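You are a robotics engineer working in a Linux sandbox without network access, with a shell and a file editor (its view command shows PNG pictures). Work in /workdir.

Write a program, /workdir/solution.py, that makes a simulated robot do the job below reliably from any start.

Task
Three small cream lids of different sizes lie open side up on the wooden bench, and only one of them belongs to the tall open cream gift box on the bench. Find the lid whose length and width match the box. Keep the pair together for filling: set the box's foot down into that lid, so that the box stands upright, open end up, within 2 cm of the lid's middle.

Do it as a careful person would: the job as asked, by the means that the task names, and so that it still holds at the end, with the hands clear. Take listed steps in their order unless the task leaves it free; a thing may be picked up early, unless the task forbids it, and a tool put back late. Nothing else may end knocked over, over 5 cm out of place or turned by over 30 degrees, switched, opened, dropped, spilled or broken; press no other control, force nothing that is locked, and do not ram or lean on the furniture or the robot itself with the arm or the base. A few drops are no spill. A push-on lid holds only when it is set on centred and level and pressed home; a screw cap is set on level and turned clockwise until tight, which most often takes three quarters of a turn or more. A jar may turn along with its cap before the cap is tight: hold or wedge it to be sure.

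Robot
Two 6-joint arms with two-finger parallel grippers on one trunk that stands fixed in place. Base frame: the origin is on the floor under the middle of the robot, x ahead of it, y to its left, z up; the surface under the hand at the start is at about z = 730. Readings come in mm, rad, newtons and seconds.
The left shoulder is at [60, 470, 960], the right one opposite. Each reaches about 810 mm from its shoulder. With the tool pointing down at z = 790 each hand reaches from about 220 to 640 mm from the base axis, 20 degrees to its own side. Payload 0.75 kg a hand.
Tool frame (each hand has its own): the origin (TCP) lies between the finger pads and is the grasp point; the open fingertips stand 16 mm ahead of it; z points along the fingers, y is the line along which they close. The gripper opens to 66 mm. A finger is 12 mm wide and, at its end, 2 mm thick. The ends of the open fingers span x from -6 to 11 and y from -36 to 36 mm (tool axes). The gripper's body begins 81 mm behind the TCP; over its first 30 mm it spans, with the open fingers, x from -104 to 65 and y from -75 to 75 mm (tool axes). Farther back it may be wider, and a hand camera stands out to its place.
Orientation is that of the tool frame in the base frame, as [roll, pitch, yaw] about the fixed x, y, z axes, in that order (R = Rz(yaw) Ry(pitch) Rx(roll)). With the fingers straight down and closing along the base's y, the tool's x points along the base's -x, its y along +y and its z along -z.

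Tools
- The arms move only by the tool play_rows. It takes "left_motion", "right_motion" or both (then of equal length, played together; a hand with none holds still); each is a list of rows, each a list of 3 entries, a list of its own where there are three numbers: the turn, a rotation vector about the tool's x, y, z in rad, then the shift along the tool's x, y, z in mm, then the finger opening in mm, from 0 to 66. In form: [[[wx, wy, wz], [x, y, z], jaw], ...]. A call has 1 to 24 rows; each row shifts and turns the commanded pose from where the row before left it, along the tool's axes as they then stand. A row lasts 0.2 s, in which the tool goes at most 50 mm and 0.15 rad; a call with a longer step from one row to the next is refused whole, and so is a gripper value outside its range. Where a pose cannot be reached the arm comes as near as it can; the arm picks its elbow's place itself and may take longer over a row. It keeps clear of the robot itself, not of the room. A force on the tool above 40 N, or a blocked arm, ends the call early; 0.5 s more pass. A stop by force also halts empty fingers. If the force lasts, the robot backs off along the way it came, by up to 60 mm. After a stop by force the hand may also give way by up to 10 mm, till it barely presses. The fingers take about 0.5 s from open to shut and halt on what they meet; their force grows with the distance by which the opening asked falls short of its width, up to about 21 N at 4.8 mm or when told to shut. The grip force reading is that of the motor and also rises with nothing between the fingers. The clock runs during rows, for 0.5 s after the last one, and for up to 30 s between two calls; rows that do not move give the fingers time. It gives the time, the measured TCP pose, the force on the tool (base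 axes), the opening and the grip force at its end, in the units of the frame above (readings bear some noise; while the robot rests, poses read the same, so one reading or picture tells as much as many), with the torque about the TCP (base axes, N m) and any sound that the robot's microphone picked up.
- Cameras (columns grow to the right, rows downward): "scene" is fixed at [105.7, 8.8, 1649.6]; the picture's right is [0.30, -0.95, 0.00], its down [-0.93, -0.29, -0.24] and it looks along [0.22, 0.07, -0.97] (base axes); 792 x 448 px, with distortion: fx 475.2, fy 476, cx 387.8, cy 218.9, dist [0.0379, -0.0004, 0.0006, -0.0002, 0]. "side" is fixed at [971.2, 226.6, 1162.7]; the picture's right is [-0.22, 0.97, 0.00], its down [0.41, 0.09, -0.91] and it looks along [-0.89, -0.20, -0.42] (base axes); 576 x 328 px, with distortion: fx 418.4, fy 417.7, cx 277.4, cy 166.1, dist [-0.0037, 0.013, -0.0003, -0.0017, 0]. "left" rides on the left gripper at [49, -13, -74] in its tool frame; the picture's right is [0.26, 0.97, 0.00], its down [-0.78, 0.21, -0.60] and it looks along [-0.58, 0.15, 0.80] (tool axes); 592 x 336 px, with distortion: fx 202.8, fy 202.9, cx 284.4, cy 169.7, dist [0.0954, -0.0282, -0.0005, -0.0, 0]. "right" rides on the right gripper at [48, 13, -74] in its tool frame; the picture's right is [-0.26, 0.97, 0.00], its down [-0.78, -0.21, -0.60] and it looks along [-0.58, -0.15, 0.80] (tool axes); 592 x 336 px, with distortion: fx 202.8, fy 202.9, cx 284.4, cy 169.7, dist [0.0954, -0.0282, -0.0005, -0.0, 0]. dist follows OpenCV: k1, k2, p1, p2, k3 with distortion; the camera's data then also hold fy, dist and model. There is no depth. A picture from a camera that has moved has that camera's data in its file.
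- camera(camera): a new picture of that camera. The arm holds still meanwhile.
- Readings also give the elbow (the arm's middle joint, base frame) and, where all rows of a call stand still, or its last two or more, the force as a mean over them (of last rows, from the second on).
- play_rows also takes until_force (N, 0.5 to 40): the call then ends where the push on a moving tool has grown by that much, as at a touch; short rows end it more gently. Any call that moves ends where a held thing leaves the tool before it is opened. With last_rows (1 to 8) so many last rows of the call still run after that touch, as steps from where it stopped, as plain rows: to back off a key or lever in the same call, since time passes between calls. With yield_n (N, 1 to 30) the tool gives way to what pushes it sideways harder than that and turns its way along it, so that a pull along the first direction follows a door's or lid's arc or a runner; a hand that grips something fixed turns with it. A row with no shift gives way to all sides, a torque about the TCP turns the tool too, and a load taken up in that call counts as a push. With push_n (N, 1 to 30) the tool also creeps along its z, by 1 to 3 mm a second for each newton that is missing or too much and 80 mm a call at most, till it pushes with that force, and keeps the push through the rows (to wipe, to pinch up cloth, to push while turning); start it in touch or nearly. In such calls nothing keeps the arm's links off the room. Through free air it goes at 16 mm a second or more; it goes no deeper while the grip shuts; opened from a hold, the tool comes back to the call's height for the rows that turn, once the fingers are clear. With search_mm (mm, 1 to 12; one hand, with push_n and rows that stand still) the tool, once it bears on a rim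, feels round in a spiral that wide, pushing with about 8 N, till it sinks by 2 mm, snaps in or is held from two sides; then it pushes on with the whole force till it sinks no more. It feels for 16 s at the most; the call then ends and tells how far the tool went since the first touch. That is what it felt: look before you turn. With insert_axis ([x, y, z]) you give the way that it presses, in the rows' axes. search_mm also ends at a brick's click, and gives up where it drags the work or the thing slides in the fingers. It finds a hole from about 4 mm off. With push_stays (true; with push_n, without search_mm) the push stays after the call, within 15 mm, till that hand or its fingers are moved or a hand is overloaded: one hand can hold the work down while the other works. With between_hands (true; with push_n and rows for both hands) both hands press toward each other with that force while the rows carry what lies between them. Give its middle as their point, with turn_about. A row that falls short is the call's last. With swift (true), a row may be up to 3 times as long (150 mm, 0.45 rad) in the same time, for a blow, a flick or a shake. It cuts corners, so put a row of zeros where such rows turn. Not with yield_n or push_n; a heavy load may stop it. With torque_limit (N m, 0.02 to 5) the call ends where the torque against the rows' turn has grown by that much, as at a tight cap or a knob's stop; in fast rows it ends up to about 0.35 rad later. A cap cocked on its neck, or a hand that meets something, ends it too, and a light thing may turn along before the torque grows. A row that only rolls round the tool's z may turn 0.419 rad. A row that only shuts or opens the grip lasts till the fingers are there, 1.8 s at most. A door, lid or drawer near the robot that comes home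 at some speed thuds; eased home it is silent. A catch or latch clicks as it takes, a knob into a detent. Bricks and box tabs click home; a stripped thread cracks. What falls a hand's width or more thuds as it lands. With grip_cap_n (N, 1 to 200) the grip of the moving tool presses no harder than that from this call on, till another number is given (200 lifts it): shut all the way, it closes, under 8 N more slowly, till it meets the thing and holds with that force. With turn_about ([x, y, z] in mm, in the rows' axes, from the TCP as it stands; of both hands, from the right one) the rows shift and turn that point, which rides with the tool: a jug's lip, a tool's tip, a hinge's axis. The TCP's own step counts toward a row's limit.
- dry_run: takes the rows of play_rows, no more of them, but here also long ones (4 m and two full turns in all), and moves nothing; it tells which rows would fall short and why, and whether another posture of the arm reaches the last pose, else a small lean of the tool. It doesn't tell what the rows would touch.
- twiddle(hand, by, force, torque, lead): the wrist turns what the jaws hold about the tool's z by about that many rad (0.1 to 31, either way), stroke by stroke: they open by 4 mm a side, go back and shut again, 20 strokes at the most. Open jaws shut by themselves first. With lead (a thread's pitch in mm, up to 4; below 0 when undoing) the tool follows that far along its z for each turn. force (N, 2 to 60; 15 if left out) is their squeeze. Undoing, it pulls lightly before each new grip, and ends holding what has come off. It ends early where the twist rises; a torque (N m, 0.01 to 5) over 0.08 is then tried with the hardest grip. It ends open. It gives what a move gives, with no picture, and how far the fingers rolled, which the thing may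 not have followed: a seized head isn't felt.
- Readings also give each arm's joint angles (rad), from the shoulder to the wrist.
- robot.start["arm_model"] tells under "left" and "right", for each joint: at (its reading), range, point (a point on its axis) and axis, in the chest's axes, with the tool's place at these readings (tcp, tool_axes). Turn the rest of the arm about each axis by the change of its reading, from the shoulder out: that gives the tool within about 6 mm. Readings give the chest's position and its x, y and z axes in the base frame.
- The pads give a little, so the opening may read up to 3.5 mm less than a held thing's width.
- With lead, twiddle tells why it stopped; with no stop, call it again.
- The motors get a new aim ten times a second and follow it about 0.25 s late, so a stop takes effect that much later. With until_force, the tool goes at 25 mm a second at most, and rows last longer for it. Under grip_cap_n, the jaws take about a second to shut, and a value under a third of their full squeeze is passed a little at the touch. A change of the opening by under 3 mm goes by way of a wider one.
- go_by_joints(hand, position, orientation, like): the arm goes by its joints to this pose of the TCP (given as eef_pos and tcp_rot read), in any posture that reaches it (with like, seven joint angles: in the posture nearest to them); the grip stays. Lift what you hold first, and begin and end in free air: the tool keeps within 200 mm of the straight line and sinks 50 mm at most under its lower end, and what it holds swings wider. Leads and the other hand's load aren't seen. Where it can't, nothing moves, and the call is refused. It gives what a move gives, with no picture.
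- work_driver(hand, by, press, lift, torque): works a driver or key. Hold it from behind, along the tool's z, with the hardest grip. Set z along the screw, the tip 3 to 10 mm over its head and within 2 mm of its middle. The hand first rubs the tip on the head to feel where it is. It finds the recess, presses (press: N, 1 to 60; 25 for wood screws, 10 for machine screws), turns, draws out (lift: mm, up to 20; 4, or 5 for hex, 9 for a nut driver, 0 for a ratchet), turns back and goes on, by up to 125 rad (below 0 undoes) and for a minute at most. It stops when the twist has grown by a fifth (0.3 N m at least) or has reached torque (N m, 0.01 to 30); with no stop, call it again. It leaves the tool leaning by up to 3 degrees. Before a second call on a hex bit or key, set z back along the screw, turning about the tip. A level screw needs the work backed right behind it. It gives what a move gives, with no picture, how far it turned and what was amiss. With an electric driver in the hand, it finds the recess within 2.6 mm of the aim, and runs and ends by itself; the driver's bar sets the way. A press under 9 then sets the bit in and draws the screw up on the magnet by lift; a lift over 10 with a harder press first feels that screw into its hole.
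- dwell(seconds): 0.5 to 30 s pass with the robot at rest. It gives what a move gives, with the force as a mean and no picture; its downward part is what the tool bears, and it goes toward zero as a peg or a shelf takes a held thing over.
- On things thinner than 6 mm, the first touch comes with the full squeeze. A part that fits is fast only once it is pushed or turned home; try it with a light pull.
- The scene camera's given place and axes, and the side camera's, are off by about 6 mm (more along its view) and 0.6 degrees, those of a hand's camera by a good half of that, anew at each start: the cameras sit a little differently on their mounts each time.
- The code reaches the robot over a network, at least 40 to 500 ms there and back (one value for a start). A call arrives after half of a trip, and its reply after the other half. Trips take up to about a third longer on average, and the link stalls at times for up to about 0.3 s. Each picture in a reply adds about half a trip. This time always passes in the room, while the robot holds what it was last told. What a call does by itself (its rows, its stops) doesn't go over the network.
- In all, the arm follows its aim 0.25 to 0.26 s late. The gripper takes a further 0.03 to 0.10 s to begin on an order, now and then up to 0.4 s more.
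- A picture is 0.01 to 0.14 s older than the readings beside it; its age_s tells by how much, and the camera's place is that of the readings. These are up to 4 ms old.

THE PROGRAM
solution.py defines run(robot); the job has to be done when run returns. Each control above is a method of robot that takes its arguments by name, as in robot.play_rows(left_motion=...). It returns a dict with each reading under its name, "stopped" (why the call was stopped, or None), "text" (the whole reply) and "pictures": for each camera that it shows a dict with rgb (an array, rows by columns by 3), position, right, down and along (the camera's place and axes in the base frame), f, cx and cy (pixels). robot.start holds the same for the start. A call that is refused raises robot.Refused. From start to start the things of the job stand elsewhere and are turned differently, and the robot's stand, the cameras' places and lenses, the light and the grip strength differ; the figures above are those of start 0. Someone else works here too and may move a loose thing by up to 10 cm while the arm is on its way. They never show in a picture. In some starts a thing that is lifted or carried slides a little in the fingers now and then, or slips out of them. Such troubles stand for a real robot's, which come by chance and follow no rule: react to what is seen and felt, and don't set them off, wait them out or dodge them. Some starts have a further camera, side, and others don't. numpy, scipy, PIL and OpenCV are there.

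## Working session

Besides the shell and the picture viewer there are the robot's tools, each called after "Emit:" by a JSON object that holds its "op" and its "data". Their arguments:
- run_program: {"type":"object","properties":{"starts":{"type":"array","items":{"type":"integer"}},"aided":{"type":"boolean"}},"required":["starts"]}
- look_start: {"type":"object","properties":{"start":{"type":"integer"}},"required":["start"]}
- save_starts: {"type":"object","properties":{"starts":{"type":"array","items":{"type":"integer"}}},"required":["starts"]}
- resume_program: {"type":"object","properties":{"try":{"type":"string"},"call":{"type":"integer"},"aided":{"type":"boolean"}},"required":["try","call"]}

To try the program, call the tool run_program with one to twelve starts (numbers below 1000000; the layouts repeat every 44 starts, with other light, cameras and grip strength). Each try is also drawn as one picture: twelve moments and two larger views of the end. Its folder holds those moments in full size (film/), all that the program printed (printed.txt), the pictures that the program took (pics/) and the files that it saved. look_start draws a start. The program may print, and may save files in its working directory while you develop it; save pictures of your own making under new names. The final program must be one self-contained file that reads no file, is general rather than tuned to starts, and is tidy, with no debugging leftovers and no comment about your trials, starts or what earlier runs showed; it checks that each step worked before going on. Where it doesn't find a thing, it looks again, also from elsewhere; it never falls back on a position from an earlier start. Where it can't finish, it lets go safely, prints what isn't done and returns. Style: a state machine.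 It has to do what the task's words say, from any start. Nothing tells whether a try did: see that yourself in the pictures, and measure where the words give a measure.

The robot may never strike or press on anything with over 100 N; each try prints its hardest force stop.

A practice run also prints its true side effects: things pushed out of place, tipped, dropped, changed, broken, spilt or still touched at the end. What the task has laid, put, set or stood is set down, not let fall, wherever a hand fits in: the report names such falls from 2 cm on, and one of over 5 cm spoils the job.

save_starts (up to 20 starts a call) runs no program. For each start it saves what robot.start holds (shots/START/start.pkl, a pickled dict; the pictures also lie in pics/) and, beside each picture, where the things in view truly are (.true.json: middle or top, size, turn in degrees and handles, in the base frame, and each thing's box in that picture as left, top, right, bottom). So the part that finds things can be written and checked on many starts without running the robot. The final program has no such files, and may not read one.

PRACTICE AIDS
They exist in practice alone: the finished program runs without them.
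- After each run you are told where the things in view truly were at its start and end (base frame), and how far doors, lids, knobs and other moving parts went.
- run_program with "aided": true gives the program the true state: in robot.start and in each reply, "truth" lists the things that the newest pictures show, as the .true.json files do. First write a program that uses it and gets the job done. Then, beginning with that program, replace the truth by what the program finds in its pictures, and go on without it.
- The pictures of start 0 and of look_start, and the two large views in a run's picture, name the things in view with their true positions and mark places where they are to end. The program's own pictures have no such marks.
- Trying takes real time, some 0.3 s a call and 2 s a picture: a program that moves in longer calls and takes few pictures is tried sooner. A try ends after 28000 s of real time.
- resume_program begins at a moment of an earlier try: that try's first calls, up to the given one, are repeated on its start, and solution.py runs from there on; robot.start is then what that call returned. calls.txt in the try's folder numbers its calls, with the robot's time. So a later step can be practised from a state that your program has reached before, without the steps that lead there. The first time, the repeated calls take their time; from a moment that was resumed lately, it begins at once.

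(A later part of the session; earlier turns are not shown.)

```bash
cd /workdir && sed -n 882,1290p solution.py
```

```text
# ------------------------------------------------------------------- the job

# How far poses may be off (three turns, three shifts): a thing from its rim, a hand from its
# readings, the box as it is gripped, and then as it slides between the pads (in the tool's axes).
RIM_SPREAD = np.array([0.5 * DEG, 0.5 * DEG, 4 * DEG, 5, 5, 2])
HAND_SPREAD = np.r_[[4 * DEG] * 3, [12.0] * 3]
GRIP_SPREAD = np.r_[[2.5 * DEG] * 3, [2.0] * 3]
SLIP_SPREAD = np.array([0.3 * DEG, 12 * DEG, 0.3 * DEG, 10, 0.08, 10])
MOST_VISITS = 6     # to any one state
# A picture and the poses of lid and box in it, all in the frame in which the readings put the held box.
Sighting = namedtuple("Sighting", "view lid box")


def levelled(pose):
    return on_bench(*pose[:2, 3], yaw_of(pose))


def is_down(box):
    """Whether the box is upright with its foot well under the height of the lid's rim."""
    return box[2, 3] - BENCH_Z < LID[2] - 9 and tilt_of(box) < 5 * DEG


def reconcile(*sightings):
    """How badly sightings of the held box disagree, and the pose that suits them best."""
    def refit(pose):
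        fits, weights, estimates = [], [], []
        for view, lid, _ in sightings:
            fit = fit_box(view, BOX, pose, pose[:3, 3], GRIP_SPREAD * (0.5, 0.5, 0.5, 1.5, 1.5, 1.5),
                          (lid, LID), reaches=FROM_AFAR)
            depth = np.r_[0, 0, 0, 3 * unit(view.eye)]      # one picture tells the distance poorly
            weights.append(inv(fit.covariance + np.diag(GRIP_SPREAD / 3.7) ** 2 + np.outer(depth, depth)))
            estimates.append(np.r_[rotvec(fit.pose[:3, :3]), fit.pose[:3, 3]])
            fits.append(fit)
        mean = np.linalg.solve(sum(weights), sum(w @ x for w, x in zip(weights, estimates)))
        discord = sum((x - mean) @ w @ (x - mean) for w, x in zip(weights, estimates))
        return sum(map(merit, fits)) - 0.05 * discord, discord, frame(rot(mean[:3]), mean[3:])

    return max((refit(refit(sighting.box)[2]) for sighting in sightings), key=lambda result: result[0])[1:]


def is_clear(view, rim, size):
    """Whether a rim is clear, or else the other edges of a thing of this size bear it out."""
    pose, _ = raised(view, rim, size[2])
    return rim.score > 0.7 or rim.score + fit_box(view, size, pose, pose[:3, 3], RIM_SPREAD).support > 1.3


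def identify(view):
    """The poses of the box and of the lid that matches it; None for what the picture lacks."""
    def misfit(rim, size):
        return abs(raised(view, rim, size[2])[1] - size[:2]).max()

    rims, box, wanted = find_rims(view), None, LID
    boxes = [rim for rim in rims if rim.shade > 0.35 and misfit(rim, BOX) < 8 and is_clear(view, rim, BOX)]
    if boxes:
        darkest = max(boxes, key=lambda rim: rim.shade)
        rims = [rim for rim in rims if norm(rim.middle - darkest.middle) > 20]
        box, size = raised(view, darkest, BOX[2])
        wanted = np.r_[size + LID_EXCESS, LID[2]]
    lids = [rim for rim in rims if rim.shade < 0.6 and misfit(rim, wanted) < 8 and is_clear(view, rim, LID)]
    best = max(lids, key=lambda rim: rim.score - misfit(rim, wanted) / 20, default=None)
    return box, (None if best is None else raised(view, best, LID[2])[0])


class Job:
    """A state machine: each state does one step, checks it and returns the next state.

    When all goes well: survey, plan, approach, pick, carry, tilt, measure, enter, seat, release,
    inspect, verify. The other states lead back to one of these, or end the job.
    """

    def __init__(self, robot):
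        self.robot = robot
        self.arms = {}
        self.arms.update({side: Arm(robot, side, self.arms) for side in SHOULDER})
        self.holder = self.watcher = None
        self.box = self.lid = None      # where they stand; the box's place is kept while it is carried
        self.overview = None            # the picture in which the box was found
        self.grasp = self.corner = self.stopover = None
        self.tool = None                # the tool's pose in the frame of the box, while it holds that
        self.home = None                # where the box can stand on the bench, and the holder's error there
        self.engaged = False            # whether the holder's fingers may be round the box
        self.seated = False
        self.trouble = None
        self.visits = Counter()

    # ---- looking

    def overviews(self):
        """Pictures of the bench: from the fixed cameras, then from each hand in turn."""
        for name in ("scene", "side"):
            if name in self.robot.start["pictures"]:
                yield View(self.robot.camera(camera=name)["pictures"][name])
        for x, arm in product((440, 320, 560), self.arms.values()):
            arm.error = np.eye(4)
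            arm.swing(lookout(arm.side, arm.mount, np.array([x, 0, BENCH_Z])))
            view = arm.look()
            arm.swing(PARKED)
            yield view

    def sight_box(self, spread, sweep):
        """Finds the standing box in the holder's camera, which tells where that hand truly is."""
        view = self.holder.look(at_fingers=True)
        fit = search_box(view, BOX, self.box, view.eye, spread, sweep=sweep)
        if fit.support > 0.6:
            self.holder.correct(self.box @ inv(fit.pose))
        return fit.support > 0.6

    def held(self):
        return self.holder.pose @ inv(self.tool)

    def grips(self):
        return self.tool is not None and max(self.grasp.width - 4, 0.4) < self.holder.width < self.grasp.width + 5

    def holds_well(self, strictly):
        slide, pivot = gap(self.tool, self.grasp.tool)
        if strictly:
            return slide < 15 and pivot < 15 * DEG and hold_depth(self.tool) > 15
        return hold_depth(self.tool) > 8

    def see_held(self, just_gripped=False):
        """Takes note of how the box sits in the fingers. Tells whether it is there."""
        view = self.holder.look()
        view.pose = inv(self.holder.pose) @ view.pose
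        view.black = min(view.black, 2 * np.percentile(view.rgb[..., 0], 3))    # the hand shades the box
        fit = search_held(view, inv(self.tool), GRIP_SPREAD if just_gripped else SLIP_SPREAD)
        moved = just_gripped or gap(fit.pose, inv(self.tool))[0] > 1.5
        seen = fit.support > (0.5 if moved else 0.35)
        if seen and moved:
            self.tool = inv(fit.pose)
        self.holder.take(self.robot.dwell(seconds=0.5))
        return seen and self.grips()

    def post_watcher(self, poses, sights):
        """Brings the watcher's camera to a new line of sight, clear of these poses of the holder."""
        holder, watcher = self.holder, self.watcher
        balls = np.concatenate([arm_balls(holder.side, holder.joints_at(pose)) for pose in poses])
        post = plan_watch(watcher.side, watcher.joints, watcher.mount, self.lid, balls, sights)
        if post is not None:
            q, watcher.jaw = post
            watcher.swing(q)
        return post is not None

    def watch_line(self):
        return unit(apply(self.lid, (0, 0, 45)) - (self.watcher.pose @ self.watcher.mount)[:3, 3])

    def sight_pair(self):
        """The watcher's sighting of the lid and the box over it, or None."""
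        view, held = self.watcher.look(), self.held()
        lid = search_box(view, LID, self.lid, view.eye, HAND_SPREAD, (held, BOX))
        if lid.support < 0.6 or lid.pieces < 10 or gap(lid.pose, self.lid)[1] > 11 * DEG:
            return None
        self.watcher.correct(self.lid @ inv(lid.pose))
        view.pose, lid = inv(held) @ self.lid @ inv(lid.pose) @ view.pose, inv(held) @ self.lid
        box = search_box(view, BOX, np.eye(4), self.tool[:3, 3], HAND_SPREAD, (lid, LID))
        return Sighting(view, lid, box.pose) if box.support > 0.55 else None

    def sees_lid_round_foot(self):
        view = self.watcher.look()
        box = search_box(view, BOX, self.lid @ shift(0, 0, BOARD), view.eye, HAND_SPREAD / 2)
        return box.support > 0.45 and collar_clarity(view, box.pose) > 0.55

    # ---- moving

    def lead(self, *stages, step=2.0, free=False):
        """Takes the leading corner of the box's foot through stages of entry_pose."""
        goals = [self.lid @ entry_pose(self.corner, *stage) @ self.tool for stage in stages]
        self.holder.ease(goals, apply(inv(self.tool), foot_corner(self.corner)), step, free)

    def corner_miss(self, depth):
        """How far the leading corner is beside its place at this depth, and how far above it."""
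        now, goal = (apply(pose, foot_corner(self.corner))
                     for pose in (inv(self.lid) @ self.held(), entry_pose(self.corner, depth)))
        return norm(now[:2] - goal[:2]), now[2] - goal[2]

    def lead_to(self, depth):
        """Takes the leading corner to this depth through free air. Tells whether it got there."""
        for _ in range(4):
            self.lead((depth,), step=3.0, free=True)
            beside, above = self.corner_miss(depth)
            if beside < 2.5 and above < 2:
                break
        return beside < 6 and above < 5

    def let_go(self):
        """Opens the fingers and draws them off the box."""
        arm = self.holder
        box, tool = (self.box, self.grasp.tool) if self.tool is None else (self.held(), self.tool)
        self.tool, arm.trim = None, np.zeros(6)
        arm.grip(self.grasp.opening, self.grasp.force)
        way_out = backed_off(tool, 20)[:3, 3] - tool[:3, 3]
        arm.glide(shift(*box[:3, :3] @ way_out) @ arm.pose, step=8)
        self.engaged = False

    def park(self):
        if self.engaged:
            self.let_go()
        for arm in (self.watcher, *self.arms.values()):
            if arm is not None and abs(arm.joints - PARKED).max() > 0.1:
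                if arm is self.holder:
                    arm.swing(raised_shoulder(arm.joints))
                arm.swing(PARKED)

    # ---- states

    def survey(self):
        """Finds the box and the lid that matches it, with the arms out of the way."""
        self.seated = False
        self.park()
        box = lid = None
        for view in self.overviews():
            box_here, lid_here = identify(view)
            if box is None:
                box, self.overview = box_here, view
            if lid is None:
                lid = lid_here
            if box is not None and lid is not None:
                self.box, self.lid = box, lid
                return self.plan
            if box is not None and self.home is not None and gap(box, self.lid)[0] < 35:
                self.box = self.lid = facing_like(box, self.lid)    # it stands on the lid and hides that
                return self.approach
        self.trouble = f"the {'box' if box is None else 'matching lid'} was not found"
        return self.survey

    def plan(self):
        """Chooses the hand and its grasp, and a stopover if the box stands badly for reaching the lid."""
        options = landings(self.lid, into_lid=True)
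        direct = plan_transfer(self.box, options)
        limit = direct.cost - STOPOVER_COST if direct else np.inf
        detour = plan_stopover(self.overview, self.box, self.lid, options, limit)
        if not (detour or direct):
            self.trouble = "no hand can take the box to the lid"
            return self.survey
        _, side, grasp, start, end = detour or direct
        self.grasp, self.box, self.home = grasp, start, None
        self.lid, self.stopover = (self.lid, end) if detour else (end, None)
        self.holder, self.watcher = self.arms[side], self.arms["left" if side == "right" else "right"]
        self.holder.error = self.watcher.error = np.eye(4)
        return self.approach

    def approach(self):
        """Brings the open fingers down round the box, sighting it at each stage."""
        arm, grasp = self.holder, self.grasp
        above = arm.joints_at(self.box @ backed_off(grasp.tool, 45))
        arm.jaw = OPEN
        arm.swing(raised_shoulder(above))
        arm.swing(above)
        seen = self.sight_box(HAND_SPREAD, 11 * DEG)
        arm.jaw, self.engaged = grasp.opening, seen
        for pose in (backed_off(grasp.tool, 20), backed_off(grasp.tool, 6), grasp.tool):
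            if seen:
                arm.settle(self.box @ pose, step=10)
                seen = self.sight_box(HAND_SPREAD / 2, 5 * DEG)
        if not seen:
            self.trouble = "the box was not where it had been seen"
            return self.survey
        return self.pick

    def pick(self):
        """Grips and lifts the box. After a few goes a poorer hold will do."""
        arm = self.holder
        arm.settle(self.box @ self.grasp.tool, step=8)
        arm.grip(0, self.grasp.force)
        self.tool, self.home = inv(self.box) @ arm.pose, self.home or (self.box, arm.error)
        if self.see_held(just_gripped=True):
            arm.settle(lifted(arm.pose), tolerance=6, step=10)
            if self.see_held() and self.holds_well(strictly=self.visits[self.pick] < 4):
                return self.carry if self.stopover is None else self.stop_over
        self.trouble = "the box was not gripped firmly"
        return self.put_back

    def stop_over(self):
        """Gives the box a new home on the bench, from where it is easier to take to the lid."""
        self.home = (self.stopover, self.holder.error)
        return self.put_back

    def carry(self):
        """Takes the box, upright, to just short of the lid."""
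        arm = self.holder
        approach = towards_corner(self.lid, best_corner(arm.side, self.tool, self.lid)[1], STAND_OFF)
        arm.glide(lifted(levelled(self.held())) @ self.tool, lifted(approach) @ self.tool, step=15)
        return self.tilt if self.see_held() else self.lost

    def tilt(self):
        """Hangs the box over the lid with one corner of its foot lowest."""
        room, self.corner = best_corner(self.holder.side, self.tool, self.lid)
        if room < 0:
            self.trouble = "the lid is out of reach with this grip"
            return self.put_back
        self.holder.glide(self.lid @ entry_pose(self.corner, HOVER - 8) @ self.tool, step=10)
        self.lead((HOVER,), step=3.0, free=True)
        return self.measure

    def measure(self):
        """Finds where the box hangs over the lid, from new directions until two of them agree."""
        poses = [self.lid @ entry_pose(self.corner, *stage) @ self.tool for stage in ((HOVER,), (ENTRY,)) + SEATING]
        sights, sightings, results = [], [], []
        while len(sights) < (4 if sightings else 2) and self.post_watcher(poses, sights):
            if not self.see_held():
                return self.lost
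            new = self.sight_pair()
            sights.append(self.watch_line())
            if new is not None:
                results += [reconcile(new, old) for old in sightings] or [(100, new.box)]
                sightings.append(new)
                if min(discord for discord, _ in results) < 12:
                    break
        if not results:
            self.trouble = "the lid was not where it had been seen"
            return self.put_back
        _, box = min(results, key=lambda result: result[0])
        self.holder.correct(self.held() @ box @ inv(self.held()))
        return self.enter

    def enter(self):
        """Lowers the leading corner into the lid."""
        if self.lead_to(-10) and self.see_held() and self.lead_to(ENTRY):
            return self.seat
        self.trouble = "the box's foot did not get into the lid"
        return self.lift_out

    def seat(self):
        """Slides that corner into the lid's corner, then rights the box and lowers it."""
        self.lead(*SEATING)
        self.lid = towards_corner(self.lid, self.corner, DRAG)
        if self.see_held() and is_down(self.held()):
            return self.release
        self.trouble = "the box did not go down into the lid"
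        return self.lift_out

    def release(self):
        """Leaves the box standing in the lid."""
        self.box, self.lid, self.seated = self.held(), levelled(self.held()), True
        self.let_go()
        return self.inspect

    def inspect(self):
        """The watcher must see the lid round the box's foot, from one of three directions."""
        sights = []
        while not self.sees_lid_round_foot():
            sights.append(self.watch_line())
            if len(sights) == 3 or not self.post_watcher([self.holder.pose], sights):
                self.trouble = "the box did not stay upright in the lid"
                return self.survey
        return self.verify

    def verify(self):
        """With the hands clear, the box must still stand where it was put."""
        self.park()
        for view in self.overviews():
            box, _ = identify(view)
            if box is not None and gap(box, self.lid)[0] < 35:
                self.trouble = None
                return None
        self.trouble = "the box was not seen standing in the lid"
        return self.survey

    def lift_out(self):
        """Lifts the box clear of the lid for another go, with a new grip if this one has suffered."""
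        arm = self.holder
        if not self.grips():
            return self.lost
        arm.trim = np.zeros(6)
        arm.glide(shift(0, 0, BENCH_Z + CARRY_HEIGHT - self.held()[2, 3]) @ arm.pose, step=6)
        return self.tilt if self.see_held() and self.holds_well(strictly=True) else self.lost

    def lost(self):
        """The box has left the fingers, or sits badly in them."""
        self.trouble = "the box slipped in the fingers"
        return self.put_back

    def put_back(self):
        """Stands the box, if it is in the fingers, at its home on the bench."""
        arm = self.holder
        if self.grips():
            self.watcher.swing(PARKED)
            self.box, arm.error = self.home
            arm.glide(lifted(levelled(self.held())) @ self.tool, lifted(self.box) @ self.tool, step=15)
            self.see_held()
        if self.grips():
            arm.settle(shift(0, 0, 8) @ self.box @ self.tool, step=8)
            arm.glide(shift(0, 0, -3) @ self.box @ self.tool, step=3)
        return self.survey

    def recover(self):
        """After the robot has stopped a move."""
        return self.verify if self.seated else self.lift_out if self.grips() else self.survey

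    def give_up(self):
        """Sets the box down and clears the hands."""
        self.put_back()
        self.park()


def run(robot):
    job = Job(robot)
    state = job.survey
    while state:
        job.visits[state] += 1
        if job.visits[state] > MOST_VISITS:
            state = None if state == job.give_up else job.give_up
            continue
        try:
            state = state()
        except (Interrupted, robot.Refused) as stop:
            job.trouble = str(stop)
            state = job.give_up if state == job.give_up else job.recover
    print("Done: the box stands in its lid." if job.trouble is None else f"Not done: {job.trouble}.")
```

```bash
cd /workdir && cp solution.py final_048.py && rm -rf src_048 && cp -r src src_048 && grep -n "dbg\|truth\|open(" solution.py; awk 'length>120' solution.py | wc -l; python3 -m pyflakes solution.py 2>&1 | head
```

```text
0
python3.13: No module named pyflakes
```

Emit:
{"op": "run_program", "data": {"starts": [38]}}

```text
start 38: the program ran to its end; ended at 175 s after 77 calls; force stops 0; side effects: none; picture: runs/048_start38/film.png
truly, at the start (base frame, mm): wide gift box middle [433.0, 48.0, 786.0], turned -45.0 degrees; wide gift box lid middle [544.0, 0.0, 741.0], turned 4.0 degrees; slim gift box lid middle [391.0, 164.0, 741.0], turned -45.0 degrees; front left blank near short wall middle [409.0, 277.0, 731.0], turned to 0.0 degrees (shut 0.0, open 90.0); maroon gift box lid middle [504.0, -133.0, 736.0], turned -45.0 degrees; front right blank near short wall middle [524.0, 162.0, 731.0], turned to 0.0 degrees (shut 0.0, open 90.0); front left blank right long wall middle [497.0, 285.0, 731.0], turned to 0.0 degrees (shut 0.0, open 90.0); box blank middle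 [453.0, 325.0, 731.0], turned -42.0 degrees; front right blank left long wall middle [533.0, 250.0, 731.0], turned to 0.0 degrees (shut 0.0, open 90.0); front left blank left long wall middle [408.0, 365.0, 731.0], turned to 0.0 degrees (shut 0.0, open 90.0); box blank middle [573.0, 205.0, 731.0], turned -49.0 degrees; front right blank right long wall middle [612.0, 160.0, 731.0], turned to 0.0 degrees (shut 0.0, open 90.0); front left blank far short wall middle [496.0, 374.0, 731.0], turned to 0.0 degrees (shut 0.0, open 90.0); batch card middle [304.0, 431.0, 731.0], turned -45.0 degrees; front right blank far short wall middle [622.0, 248.0, 731.0], turned to 0.0 degrees (shut 0.0, open 90.0); taped tray middle [675.0, 88.0, 739.0], turned -41.0 degrees
truly, at the end (base frame, mm): wide gift box middle [524.0, 8.0, 788.0], turned 3.0 degrees; wide gift box lid middle [525.0, 9.0, 741.0], turned 3.0 degrees; batch card middle [304.0, 431.0, 731.0], turned -45.0 degrees; ink pad middle [240.0, 580.0, 738.0], turned -45.0 degrees; bone folder middle [399.0, 520.0, 733.0], turned -37.0 degrees; front left blank left long wall middle [408.0, 365.0, 731.0], turned to 0.0 degrees (shut 0.0, open 90.0); rubber stamp middle [191.0, 672.0, 769.0], turned -45.0 degrees; box blank middle [453.0, 325.0, 731.0], turned -42.0 degrees; front left blank near short wall middle [409.0, 277.0, 731.0], turned to 0.0 degrees (shut 0.0, open 90.0); front left blank far short wall middle [496.0, 374.0, 731.0], turned to 0.0 degrees (shut 0.0, open 90.0); banded bundle of 20 blanks middle [516.0, 615.0, 750.0], turned -43.0 degrees; top bench blank near short wall middle [564.0, 433.0, 735.0], turned to -0.0 degrees (shut 0.0, open 90.0); middle bench blank near short wall middle [562.0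, 435.0, 733.0], turned to 0.0 degrees (shut 0.0, open 90.0); front left blank right long wall middle [497.0, 285.0, 731.0], turned to 0.0 degrees (shut 0.0, open 90.0); bottom bench blank near short wall middle [563.0, 434.0, 731.0], turned to 0.0 degrees (shut 0.0, open 90.0); top bench blank left long wall middle [564.0, 522.0, 735.0], turned to -0.0 degrees (shut 0.0, open 90.0)
truly, parts that move: front left blank near short wall turns from 0 (shut) to 90 (open) degrees: 0 at the start, 0 to 0 on the way, 0 at the end; front right blank near short wall turns from 0 (shut) to 90 (open) degrees: 0 at the start, 0 to 0 on the way, 0 at the end; front left blank right long wall turns from 0 (shut) to 90 (open) degrees: 0 at the start, 0 to 0 on the way, 0 at the end; front right blank left long wall turns from 0 (shut) to 90 (open) degrees: 0 at the start, 0 to 0 on the way, 0 at the end; front left blank left long wall turns from 0 (shut) to 90 (open) degrees: 0 at the start, 0 to 0 on the way, 0 at the end; front right blank right long wall turns from 0 (shut) to 90 (open) degrees: 0 at the start, 0 to 0 on the way, 0 at the end; front left blank far short wall turns from 0 (shut) to 90 (open) degrees: 0 at the start, 0 to 0 on the way, 0 at the end; front right blank far short wall turns from 0 (shut) to 90 (open) degrees: 0 at the start, 0 to 0 on the way, 0 at the end
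Done: the box stands in its lid.
```

View /workdir/runs/048_start38/film.png

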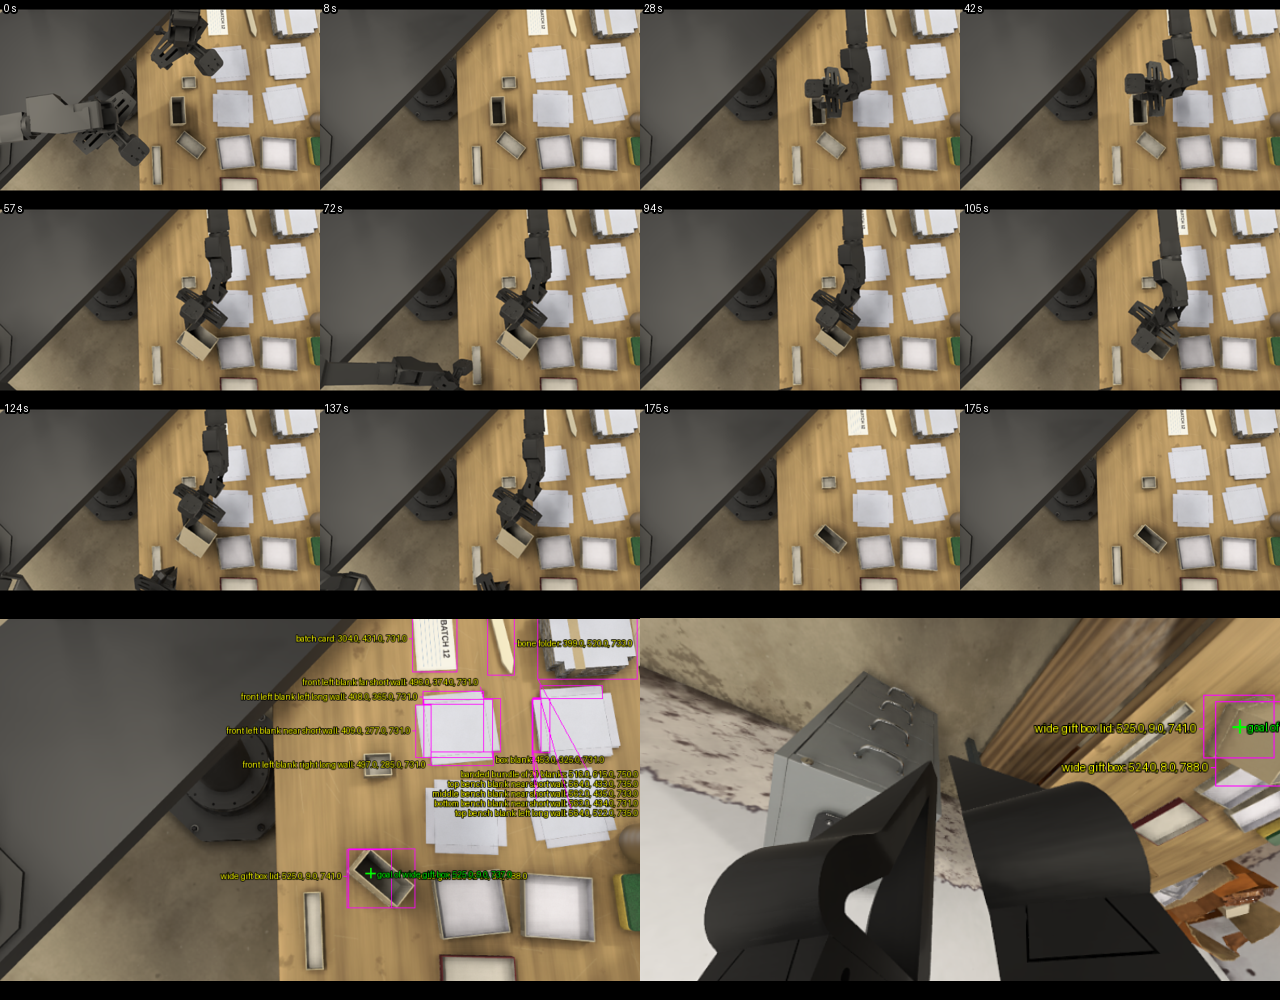

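Emit:
{"op": "run_program", "data": {"starts": [39,40,41,42,43]}}

```text
start 39: the program ran to its end; ended at 121 s after 57 calls; force stops 0; side effects: none; picture: runs/049_start39/film.png
truly, at the start (base frame, mm): wide gift box middle [321.0, 38.0, 786.0], turned -45.0 degrees; wide gift box lid middle [511.0, -13.0, 741.0], turned -91.0 degrees; maroon gift box lid middle [433.0, -62.0, 736.0], turned -45.0 degrees; slim gift box lid middle [320.0, 235.0, 741.0], turned -45.0 degrees; front right blank near short wall middle [453.0, 233.0, 731.0], turned to 0.0 degrees (shut 0.0, open 90.0); front left blank near short wall middle [338.0, 348.0, 731.0], turned to 0.0 degrees (shut 0.0, open 90.0); box blank middle [502.0, 276.0, 731.0], turned -49.0 degrees; front right blank left long wall middle [463.0, 321.0, 731.0], turned to 0.0 degrees (shut 0.0, open 90.0)
truly, at the end (base frame, mm): wide gift box middle [501.0, -20.0, 788.0], turned -91.0 degrees; wide gift box lid middle [501.0, -19.0, 741.0], turned -92.0 degrees; batch card middle [233.0, 502.0, 731.0], turned -45.0 degrees; front left blank left long wall middle [337.0, 436.0, 731.0], turned to 0.0 degrees (shut 0.0, open 90.0); bone folder middle [329.0, 591.0, 733.0], turned -37.0 degrees; box blank middle [382.0, 396.0, 731.0], turned -42.0 degrees; front left blank near short wall middle [338.0, 348.0, 731.0], turned to 0.0 degrees (shut 0.0, open 90.0); front left blank far short wall middle [425.0, 444.0, 731.0], turned to 0.0 degrees (shut 0.0, open 90.0); front left blank right long wall middle [427.0, 356.0, 731.0], turned to 0.0 degrees (shut 0.0, open 90.0); ink pad middle [170.0, 650.0, 738.0], turned -45.0 degrees; top bench blank near short wall middle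 [493.0, 504.0, 735.0], turned to -0.0 degrees (shut 0.0, open 90.0); middle bench blank near short wall middle [491.0, 506.0, 733.0], turned to 0.0 degrees (shut 0.0, open 90.0); bottom bench blank near short wall middle [492.0, 505.0, 731.0], turned to 0.0 degrees (shut 0.0, open 90.0); slim gift box lid middle [320.0, 235.0, 741.0], turned -45.0 degrees; front right blank left long wall middle [463.0, 321.0, 731.0], turned to 0.0 degrees (shut 0.0, open 90.0); top bench blank left long wall middle [493.0, 593.0, 735.0], turned to -0.0 degrees (shut 0.0, open 90.0)
truly, parts that move: front right blank near short wall turns from 0 (shut) to 90 (open) degrees: 0 at the start, 0 to 0 on the way, 0 at the end; front left blank near short wall turns from 0 (shut) to 90 (open) degrees: 0 at the start, 0 to 0 on the way, 0 at the end; front right blank left long wall turns from 0 (shut) to 90 (open) degrees: 0 at the start, 0 to 0 on the way, 0 at the end; front left blank left long wall turns from 0 (shut) to 90 (open) degrees: 0 at the start, 0 to 0 on the way, 0 at the end; front left blank far short wall turns from 0 (shut) to 90 (open) degrees: 0 at the start, 0 to 0 on the way, 0 at the end; top bench blank near short wall turns from 0 (shut) to 90 (open) degrees: -0 at the start, -0 to -0 on the way, -0 at the end; middle bench blank near short wall turns from 0 (shut) to 90 (open) degrees: 0 at the start, 0 to 0 on the way, 0 at the end; bottom bench blank near short wall turns from 0 (shut) to 90 (open) degrees: 0 at the start, 0 to 0 on the way, 0 at the end
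Done: the box stands in its lid.

start 40: the program ran to its end; ended at 122 s after 55 calls; force stops 0; side effects: none; picture: runs/049_start40/film.png
truly, at the start (base frame, mm): wide gift box middle [279.0, 28.0, 786.0], turned -45.0 degrees; wide gift box lid middle [535.0, -114.0, 741.0], turned -106.0 degrees; slim gift box lid middle [320.0, 164.0, 741.0], turned -45.0 degrees; front right blank near short wall middle [453.0, 162.0, 731.0], turned to 0.0 degrees (shut 0.0, open 90.0); front right blank left long wall middle [463.0, 250.0, 731.0], turned to 0.0 degrees (shut 0.0, open 90.0); box blank middle [502.0, 205.0, 731.0], turned -49.0 degrees; front left blank near short wall middle [338.0, 277.0, 731.0], turned to 0.0 degrees (shut 0.0, open 90.0); front left blank right long wall middle [427.0, 285.0, 731.0], turned to 0.0 degrees (shut 0.0, open 90.0); front right blank right long wall middle [541.0, 160.0, 731.0], turned to 0.0 degrees (shut 0.0, open 90.0); maroon gift box lid middle [433.0, -133.0, 736.0], turned -45.0 degrees; box blank middle [382.0, 325.0, 731.0], turned -42.0 degrees; front right blank far short wall middle [551.0, 248.0, 731.0], turned to 0.0 degrees (shut 0.0, open 90.0); taped tray middle [605.0, 88.0, 739.0], turned -41.0 degrees; front left blank left long wall middle [337.0, 365.0, 731.0], turned to 0.0 degrees (shut 0.0, open 90.0); front left blank far short wall middle [425.0, 374.0, 731.0], turned to 0.0 degrees (shut 0.0, open 90.0); rear right blank near short wall middle [588.0, 296.0, 731.0], turned to 0.0 degrees (shut 0.0, open 90.0)
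truly, at the end (base frame, mm): wide gift box middle [519.0, -113.0, 788.0], turned -105.0 degrees; wide gift box lid middle [520.0, -113.0, 741.0], turned -105.0 degrees; batch card middle [233.0, 431.0, 731.0], turned -45.0 degrees; bone folder middle [329.0, 520.0, 733.0], turned -37.0 degrees; front left blank left long wall middle [337.0, 365.0, 731.0], turned to 0.0 degrees (shut 0.0, open 90.0); front left blank far short wall middle [425.0, 374.0, 731.0], turned to 0.0 degrees (shut 0.0, open 90.0); box blank middle [382.0, 325.0, 731.0], turned -42.0 degrees; banded bundle of 20 blanks middle [445.0, 615.0, 750.0], turned -43.0 degrees; front left blank near short wall middle [338.0, 277.0, 731.0], turned to 0.0 degrees (shut 0.0, open 90.0); top bench blank near short wall middle [493.0, 433.0, 735.0], turned to -0.0 degrees (shut 0.0, open 90.0); middle bench blank near short wall middle [491.0, 435.0, 733.0], turned to 0.0 degrees (shut 0.0, open 90.0); top bench blank left long wall middle [493.0, 522.0, 735.0], turned to -0.0 degrees (shut 0.0, open 90.0); bottom bench blank near short wall middle [492.0, 434.0, 731.0], turned to 0.0 degrees (shut 0.0, open 90.0); middle bench blank left long wall middle [495.0, 523.0, 733.0], turned to 0.0 degrees (shut 0.0, open 90.0); front left blank right long wall middle [427.0, 285.0, 731.0], turned to 0.0 degrees (shut 0.0, open 90.0); box blank middle [537.0, 481.0, 735.0], turned -43.0 degrees
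truly, parts that move: front right blank near short wall turns from 0 (shut) to 90 (open) degrees: 0 at the start, 0 to 0 on the way, 0 at the end; front right blank left long wall turns from 0 (shut) to 90 (open) degrees: 0 at the start, 0 to 0 on the way, 0 at the end; front left blank near short wall turns from 0 (shut) to 90 (open) degrees: 0 at the start, 0 to 0 on the way, 0 at the end; front left blank right long wall turns from 0 (shut) to 90 (open) degrees: 0 at the start, 0 to 0 on the way, 0 at the end; front right blank right long wall turns from 0 (shut) to 90 (open) degrees: 0 at the start, 0 to 0 on the way, 0 at the end; front right blank far short wall turns from 0 (shut) to 90 (open) degrees: 0 at the start, 0 to 0 on the way, 0 at the end; front left blank left long wall turns from 0 (shut) to 90 (open) degrees: 0 at the start, 0 to 0 on the way, 0 at the end; front left blank far short wall turns from 0 (shut) to 90 (open) degrees: 0 at the start, 0 to 0 on the way, 0 at the end
Done: the box stands in its lid.

start 41: the program ran to its end; ended at 106 s after 52 calls; force stops 0; side effects: none; picture: runs/049_start41/film.png
truly, at the start (base frame, mm): wide gift box middle [553.0, 52.0, 786.0], turned -45.0 degrees; wide gift box lid middle [547.0, -73.0, 741.0], turned 159.0 degrees; slim gift box lid middle [391.0, 164.0, 741.0], turned -45.0 degrees; front left blank near short wall middle [409.0, 277.0, 731.0], turned to 0.0 degrees (shut 0.0, open 90.0); front right blank near short wall middle [524.0, 162.0, 731.0], turned to 0.0 degrees (shut 0.0, open 90.0); box blank middle [453.0, 325.0, 731.0], turned -42.0 degrees; front left blank right long wall middle [497.0, 285.0, 731.0], turned to 0.0 degrees (shut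 0.0, open 90.0); front right blank left long wall middle [533.0, 250.0, 731.0], turned to 0.0 degrees (shut 0.0, open 90.0); front left blank left long wall middle [408.0, 365.0, 731.0], turned to 0.0 degrees (shut 0.0, open 90.0); box blank middle [573.0, 205.0, 731.0], turned -49.0 degrees; front right blank right long wall middle [612.0, 160.0, 731.0], turned to 0.0 degrees (shut 0.0, open 90.0); front left blank far short wall middle [496.0, 374.0, 731.0], turned to 0.0 degrees (shut 0.0, open 90.0); batch card middle [304.0, 431.0, 731.0], turned -45.0 degrees; maroon gift box lid middle [504.0, -133.0, 736.0], turned -45.0 degrees; front right blank far short wall middle [622.0, 248.0, 731.0], turned to 0.0 degrees (shut 0.0, open 90.0); taped tray middle [675.0, 88.0, 739.0], turned -41.0 degrees
truly, at the end (base frame, mm): wide gift box middle [546.0, -57.0, 788.0], turned -21.0 degrees; wide gift box lid middle [546.0, -57.0, 741.0], turned 159.0 degrees; batch card middle [304.0, 431.0, 731.0], turned -45.0 degrees; ink pad middle [240.0, 580.0, 738.0], turned -45.0 degrees; bone folder middle [399.0, 520.0, 733.0], turned -37.0 degrees; front left blank left long wall middle [408.0, 365.0, 731.0], turned to 0.0 degrees (shut 0.0, open 90.0); rubber stamp middle [191.0, 672.0, 769.0], turned -45.0 degrees; box blank middle [453.0, 325.0, 731.0], turned -42.0 degrees; front left blank near short wall middle [409.0, 277.0, 731.0], turned to 0.0 degrees (shut 0.0, open 90.0); front left blank far short wall middle [496.0, 374.0, 731.0], turned to 0.0 degrees (shut 0.0, open 90.0); banded bundle of 20 blanks middle [516.0, 615.0, 750.0], turned -43.0 degrees; stay tape reel middle [361.0, 757.0, 739.0], turned -45.0 degrees; top bench blank near short wall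 middle [564.0, 433.0, 735.0], turned to -0.0 degrees (shut 0.0, open 90.0); middle bench blank near short wall middle [562.0, 435.0, 733.0], turned to 0.0 degrees (shut 0.0, open 90.0); top bench blank left long wall middle [564.0, 522.0, 735.0], turned to -0.0 degrees (shut 0.0, open 90.0); front left blank right long wall middle [497.0, 285.0, 731.0], turned to 0.0 degrees (shut 0.0, open 90.0)
truly, parts that move: front left blank near short wall turns from 0 (shut) to 90 (open) degrees: 0 at the start, 0 to 0 on the way, 0 at the end; front right blank near short wall turns from 0 (shut) to 90 (open) degrees: 0 at the start, 0 to 0 on the way, 0 at the end; front left blank right long wall turns from 0 (shut) to 90 (open) degrees: 0 at the start, 0 to 0 on the way, 0 at the end; front right blank left long wall turns from 0 (shut) to 90 (open) degrees: 0 at the start, 0 to 0 on the way, 0 at the end; front left blank left long wall turns from 0 (shut) to 90 (open) degrees: 0 at the start, 0 to 0 on the way, 0 at the end; front right blank right long wall turns from 0 (shut) to 90 (open) degrees: 0 at the start, 0 to 0 on the way, 0 at the end; front left blank far short wall turns from 0 (shut) to 90 (open) degrees: 0 at the start, 0 to 0 on the way, 0 at the end; front right blank far short wall turns from 0 (shut) to 90 (open) degrees: 0 at the start, 0 to 0 on the way, 0 at the end
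Done: the box stands in its lid.

start 42: the program ran to its end; ended at 112 s after 49 calls; force stops 0; side effects: none; picture: runs/049_start42/film.png
truly, at the start (base frame, mm): wide gift box middle [273.0, 57.0, 786.0], turned -45.0 degrees; wide gift box lid middle [568.0, -94.0, 741.0], turned 72.0 degrees; slim gift box lid middle [320.0, 164.0, 741.0], turned -45.0 degrees; front right blank near short wall middle [453.0, 162.0, 731.0], turned to 0.0 degrees (shut 0.0, open 90.0); front left blank near short wall middle [338.0, 277.0, 731.0], turned to 0.0 degrees (shut 0.0, open 90.0); front right blank left long wall middle [463.0, 250.0, 731.0], turned to 0.0 degrees (shut 0.0, open 90.0); box blank middle [502.0, 205.0, 731.0], turned -49.0 degrees; front left blank right long wall middle [427.0, 285.0, 731.0], turned to 0.0 degrees (shut 0.0, open 90.0); maroon gift box lid middle [433.0, -133.0, 736.0], turned -45.0 degrees; front right blank right long wall middle [541.0, 160.0, 731.0], turned to 0.0 degrees (shut 0.0, open 90.0); box blank middle [382.0, 325.0, 731.0], turned -42.0 degrees; front left blank left long wall middle [337.0, 365.0, 731.0], turned to 0.0 degrees (shut 0.0, open 90.0); front right blank far short wall middle [551.0, 248.0, 731.0], turned to 0.0 degrees (shut 0.0, open 90.0); taped tray middle [605.0, 88.0, 739.0], turned -41.0 degrees; front left blank far short wall middle [425.0, 374.0, 731.0], turned to 0.0 degrees (shut 0.0, open 90.0); rear right blank near short wall middle [588.0, 296.0, 731.0], turned to 0.0 degrees (shut 0.0, open 90.0)
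truly, at the end (base frame, mm): wide gift box middle [566.0, -82.0, 788.0], turned -109.0 degrees; wide gift box lid middle [565.0, -82.0, 741.0], turned 71.0 degrees; batch card middle [233.0, 431.0, 731.0], turned -45.0 degrees; bone folder middle [329.0, 520.0, 733.0], turned -37.0 degrees; front left blank left long wall middle [337.0, 365.0, 731.0], turned to 0.0 degrees (shut 0.0, open 90.0); ink pad middle [170.0, 580.0, 738.0], turned -45.0 degrees; front left blank far short wall middle [425.0, 374.0, 731.0], turned to 0.0 degrees (shut 0.0, open 90.0); box blank middle [382.0, 325.0, 731.0], turned -42.0 degrees; banded bundle of 20 blanks middle [445.0, 615.0, 750.0], turned -43.0 degrees; front left blank near short wall middle [338.0, 277.0, 731.0], turned to 0.0 degrees (shut 0.0, open 90.0); top bench blank near short wall middle [493.0, 433.0, 735.0], turned to -0.0 degrees (shut 0.0, open 90.0); middle bench blank near short wall middle [491.0, 435.0, 733.0], turned to 0.0 degrees (shut 0.0, open 90.0); rubber stamp middle [120.0, 672.0, 769.0], turned -45.0 degrees; top bench blank left long wall middle [493.0, 522.0, 735.0], turned to -0.0 degrees (shut 0.0, open 90.0); front left blank right long wall middle [427.0, 285.0, 731.0], turned to 0.0 degrees (shut 0.0, open 90.0); box blank middle [537.0, 481.0, 735.0], turned -43.0 degrees
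truly, parts that move: front right blank near short wall turns from 0 (shut) to 90 (open) degrees: 0 at the start, 0 to 0 on the way, 0 at the end; front left blank near short wall turns from 0 (shut) to 90 (open) degrees: 0 at the start, 0 to 0 on the way, 0 at the end; front right blank left long wall turns from 0 (shut) to 90 (open) degrees: 0 at the start, 0 to 0 on the way, 0 at the end; front left blank right long wall turns from 0 (shut) to 90 (open) degrees: 0 at the start, 0 to 0 on the way, 0 at the end; front right blank right long wall turns from 0 (shut) to 90 (open) degrees: 0 at the start, 0 to 0 on the way, 0 at the end; front left blank left long wall turns from 0 (shut) to 90 (open) degrees: 0 at the start, 0 to 0 on the way, 0 at the end; front right blank far short wall turns from 0 (shut) to 90 (open) degrees: 0 at the start, 0 to 0 on the way, 0 at the end; front left blank far short wall turns from 0 (shut) to 90 (open) degrees: 0 at the start, 0 to 0 on the way, 0 at the end
Done: the box stands in its lid.

start 43: the program ran to its end; ended at 128 s after 53 calls; force stops 0; side effects: none; picture: runs/049_start43/film.png
truly, at the start (base frame, mm): wide gift box middle [329.0, 136.0, 786.0], turned -45.0 degrees; wide gift box lid middle [561.0, -67.0, 741.0], turned -94.0 degrees; maroon gift box lid middle [433.0, -62.0, 736.0], turned -45.0 degrees; slim gift box lid middle [320.0, 235.0, 741.0], turned -45.0 degrees; front right blank near short wall middle [453.0, 233.0, 731.0], turned to 0.0 degrees (shut 0.0, open 90.0); front left blank near short wall middle [338.0, 348.0, 731.0], turned to 0.0 degrees (shut 0.0, open 90.0); front right blank left long wall middle [463.0, 321.0, 731.0], turned to 0.0 degrees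 (shut 0.0, open 90.0); box blank middle [502.0, 276.0, 731.0], turned -49.0 degrees; front left blank right long wall middle [427.0, 356.0, 731.0], turned to 0.0 degrees (shut 0.0, open 90.0)
truly, at the end (base frame, mm): wide gift box middle [550.0, -79.0, 788.0], turned -94.0 degrees; wide gift box lid middle [550.0, -78.0, 741.0], turned -94.0 degrees; batch card middle [233.0, 502.0, 731.0], turned -45.0 degrees; front left blank left long wall middle [337.0, 436.0, 731.0], turned to 0.0 degrees (shut 0.0, open 90.0); bone folder middle [329.0, 591.0, 733.0], turned -37.0 degrees; box blank middle [382.0, 396.0, 731.0], turned -42.0 degrees; front left blank near short wall middle [338.0, 348.0, 731.0], turned to 0.0 degrees (shut 0.0, open 90.0); front left blank far short wall middle [425.0, 444.0, 731.0], turned to 0.0 degrees (shut 0.0, open 90.0); ink pad middle [170.0, 650.0, 738.0], turned -45.0 degrees; front left blank right long wall middle [427.0, 356.0, 731.0], turned to 0.0 degrees (shut 0.0, open 90.0); top bench blank near short wall middle [493.0, 504.0, 735.0], turned to -0.0 degrees (shut 0.0, open 90.0); middle bench blank near short wall middle [491.0, 506.0, 733.0], turned to 0.0 degrees (shut 0.0, open 90.0); bottom bench blank near short wall middle [492.0, 505.0, 731.0], turned to 0.0 degrees (shut 0.0, open 90.0); slim gift box lid middle [320.0, 235.0, 741.0], turned -45.0 degrees; front right blank left long wall middle [463.0, 321.0, 731.0], turned to 0.0 degrees (shut 0.0, open 90.0); top bench blank left long wall middle [493.0, 593.0, 735.0], turned to -0.0 degrees (shut 0.0, open 90.0)
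truly, parts that move: front right blank near short wall turns from 0 (shut) to 90 (open) degrees: 0 at the start, 0 to 0 on the way, 0 at the end; front left blank near short wall turns from 0 (shut) to 90 (open) degrees: 0 at the start, 0 to 0 on the way, 0 at the end; front right blank left long wall turns from 0 (shut) to 90 (open) degrees: 0 at the start, 0 to 0 on the way, 0 at the end; front left blank right long wall turns from 0 (shut) to 90 (open) degrees: 0 at the start, 0 to 0 on the way, 0 at the end; front left blank left long wall turns from 0 (shut) to 90 (open) degrees: 0 at the start, 0 to 0 on the way, 0 at the end; front left blank far short wall turns from 0 (shut) to 90 (open) degrees: 0 at the start, 0 to 0 on the way, 0 at the end; top bench blank near short wall turns from 0 (shut) to 90 (open) degrees: -0 at the start, -0 to -0 on the way, -0 at the end; middle bench blank near short wall turns from 0 (shut) to 90 (open) degrees: 0 at the start, 0 to 0 on the way, 0 at the end
Done: the box stands in its lid.
```

```bash
cd /workdir; python3 -c "
for s in (211,1234,5678,20261,314159,654321): print(s, s%44)"
```

```text
211 35
1234 2
5678 2
20261 21
314159 43
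654321 41
```

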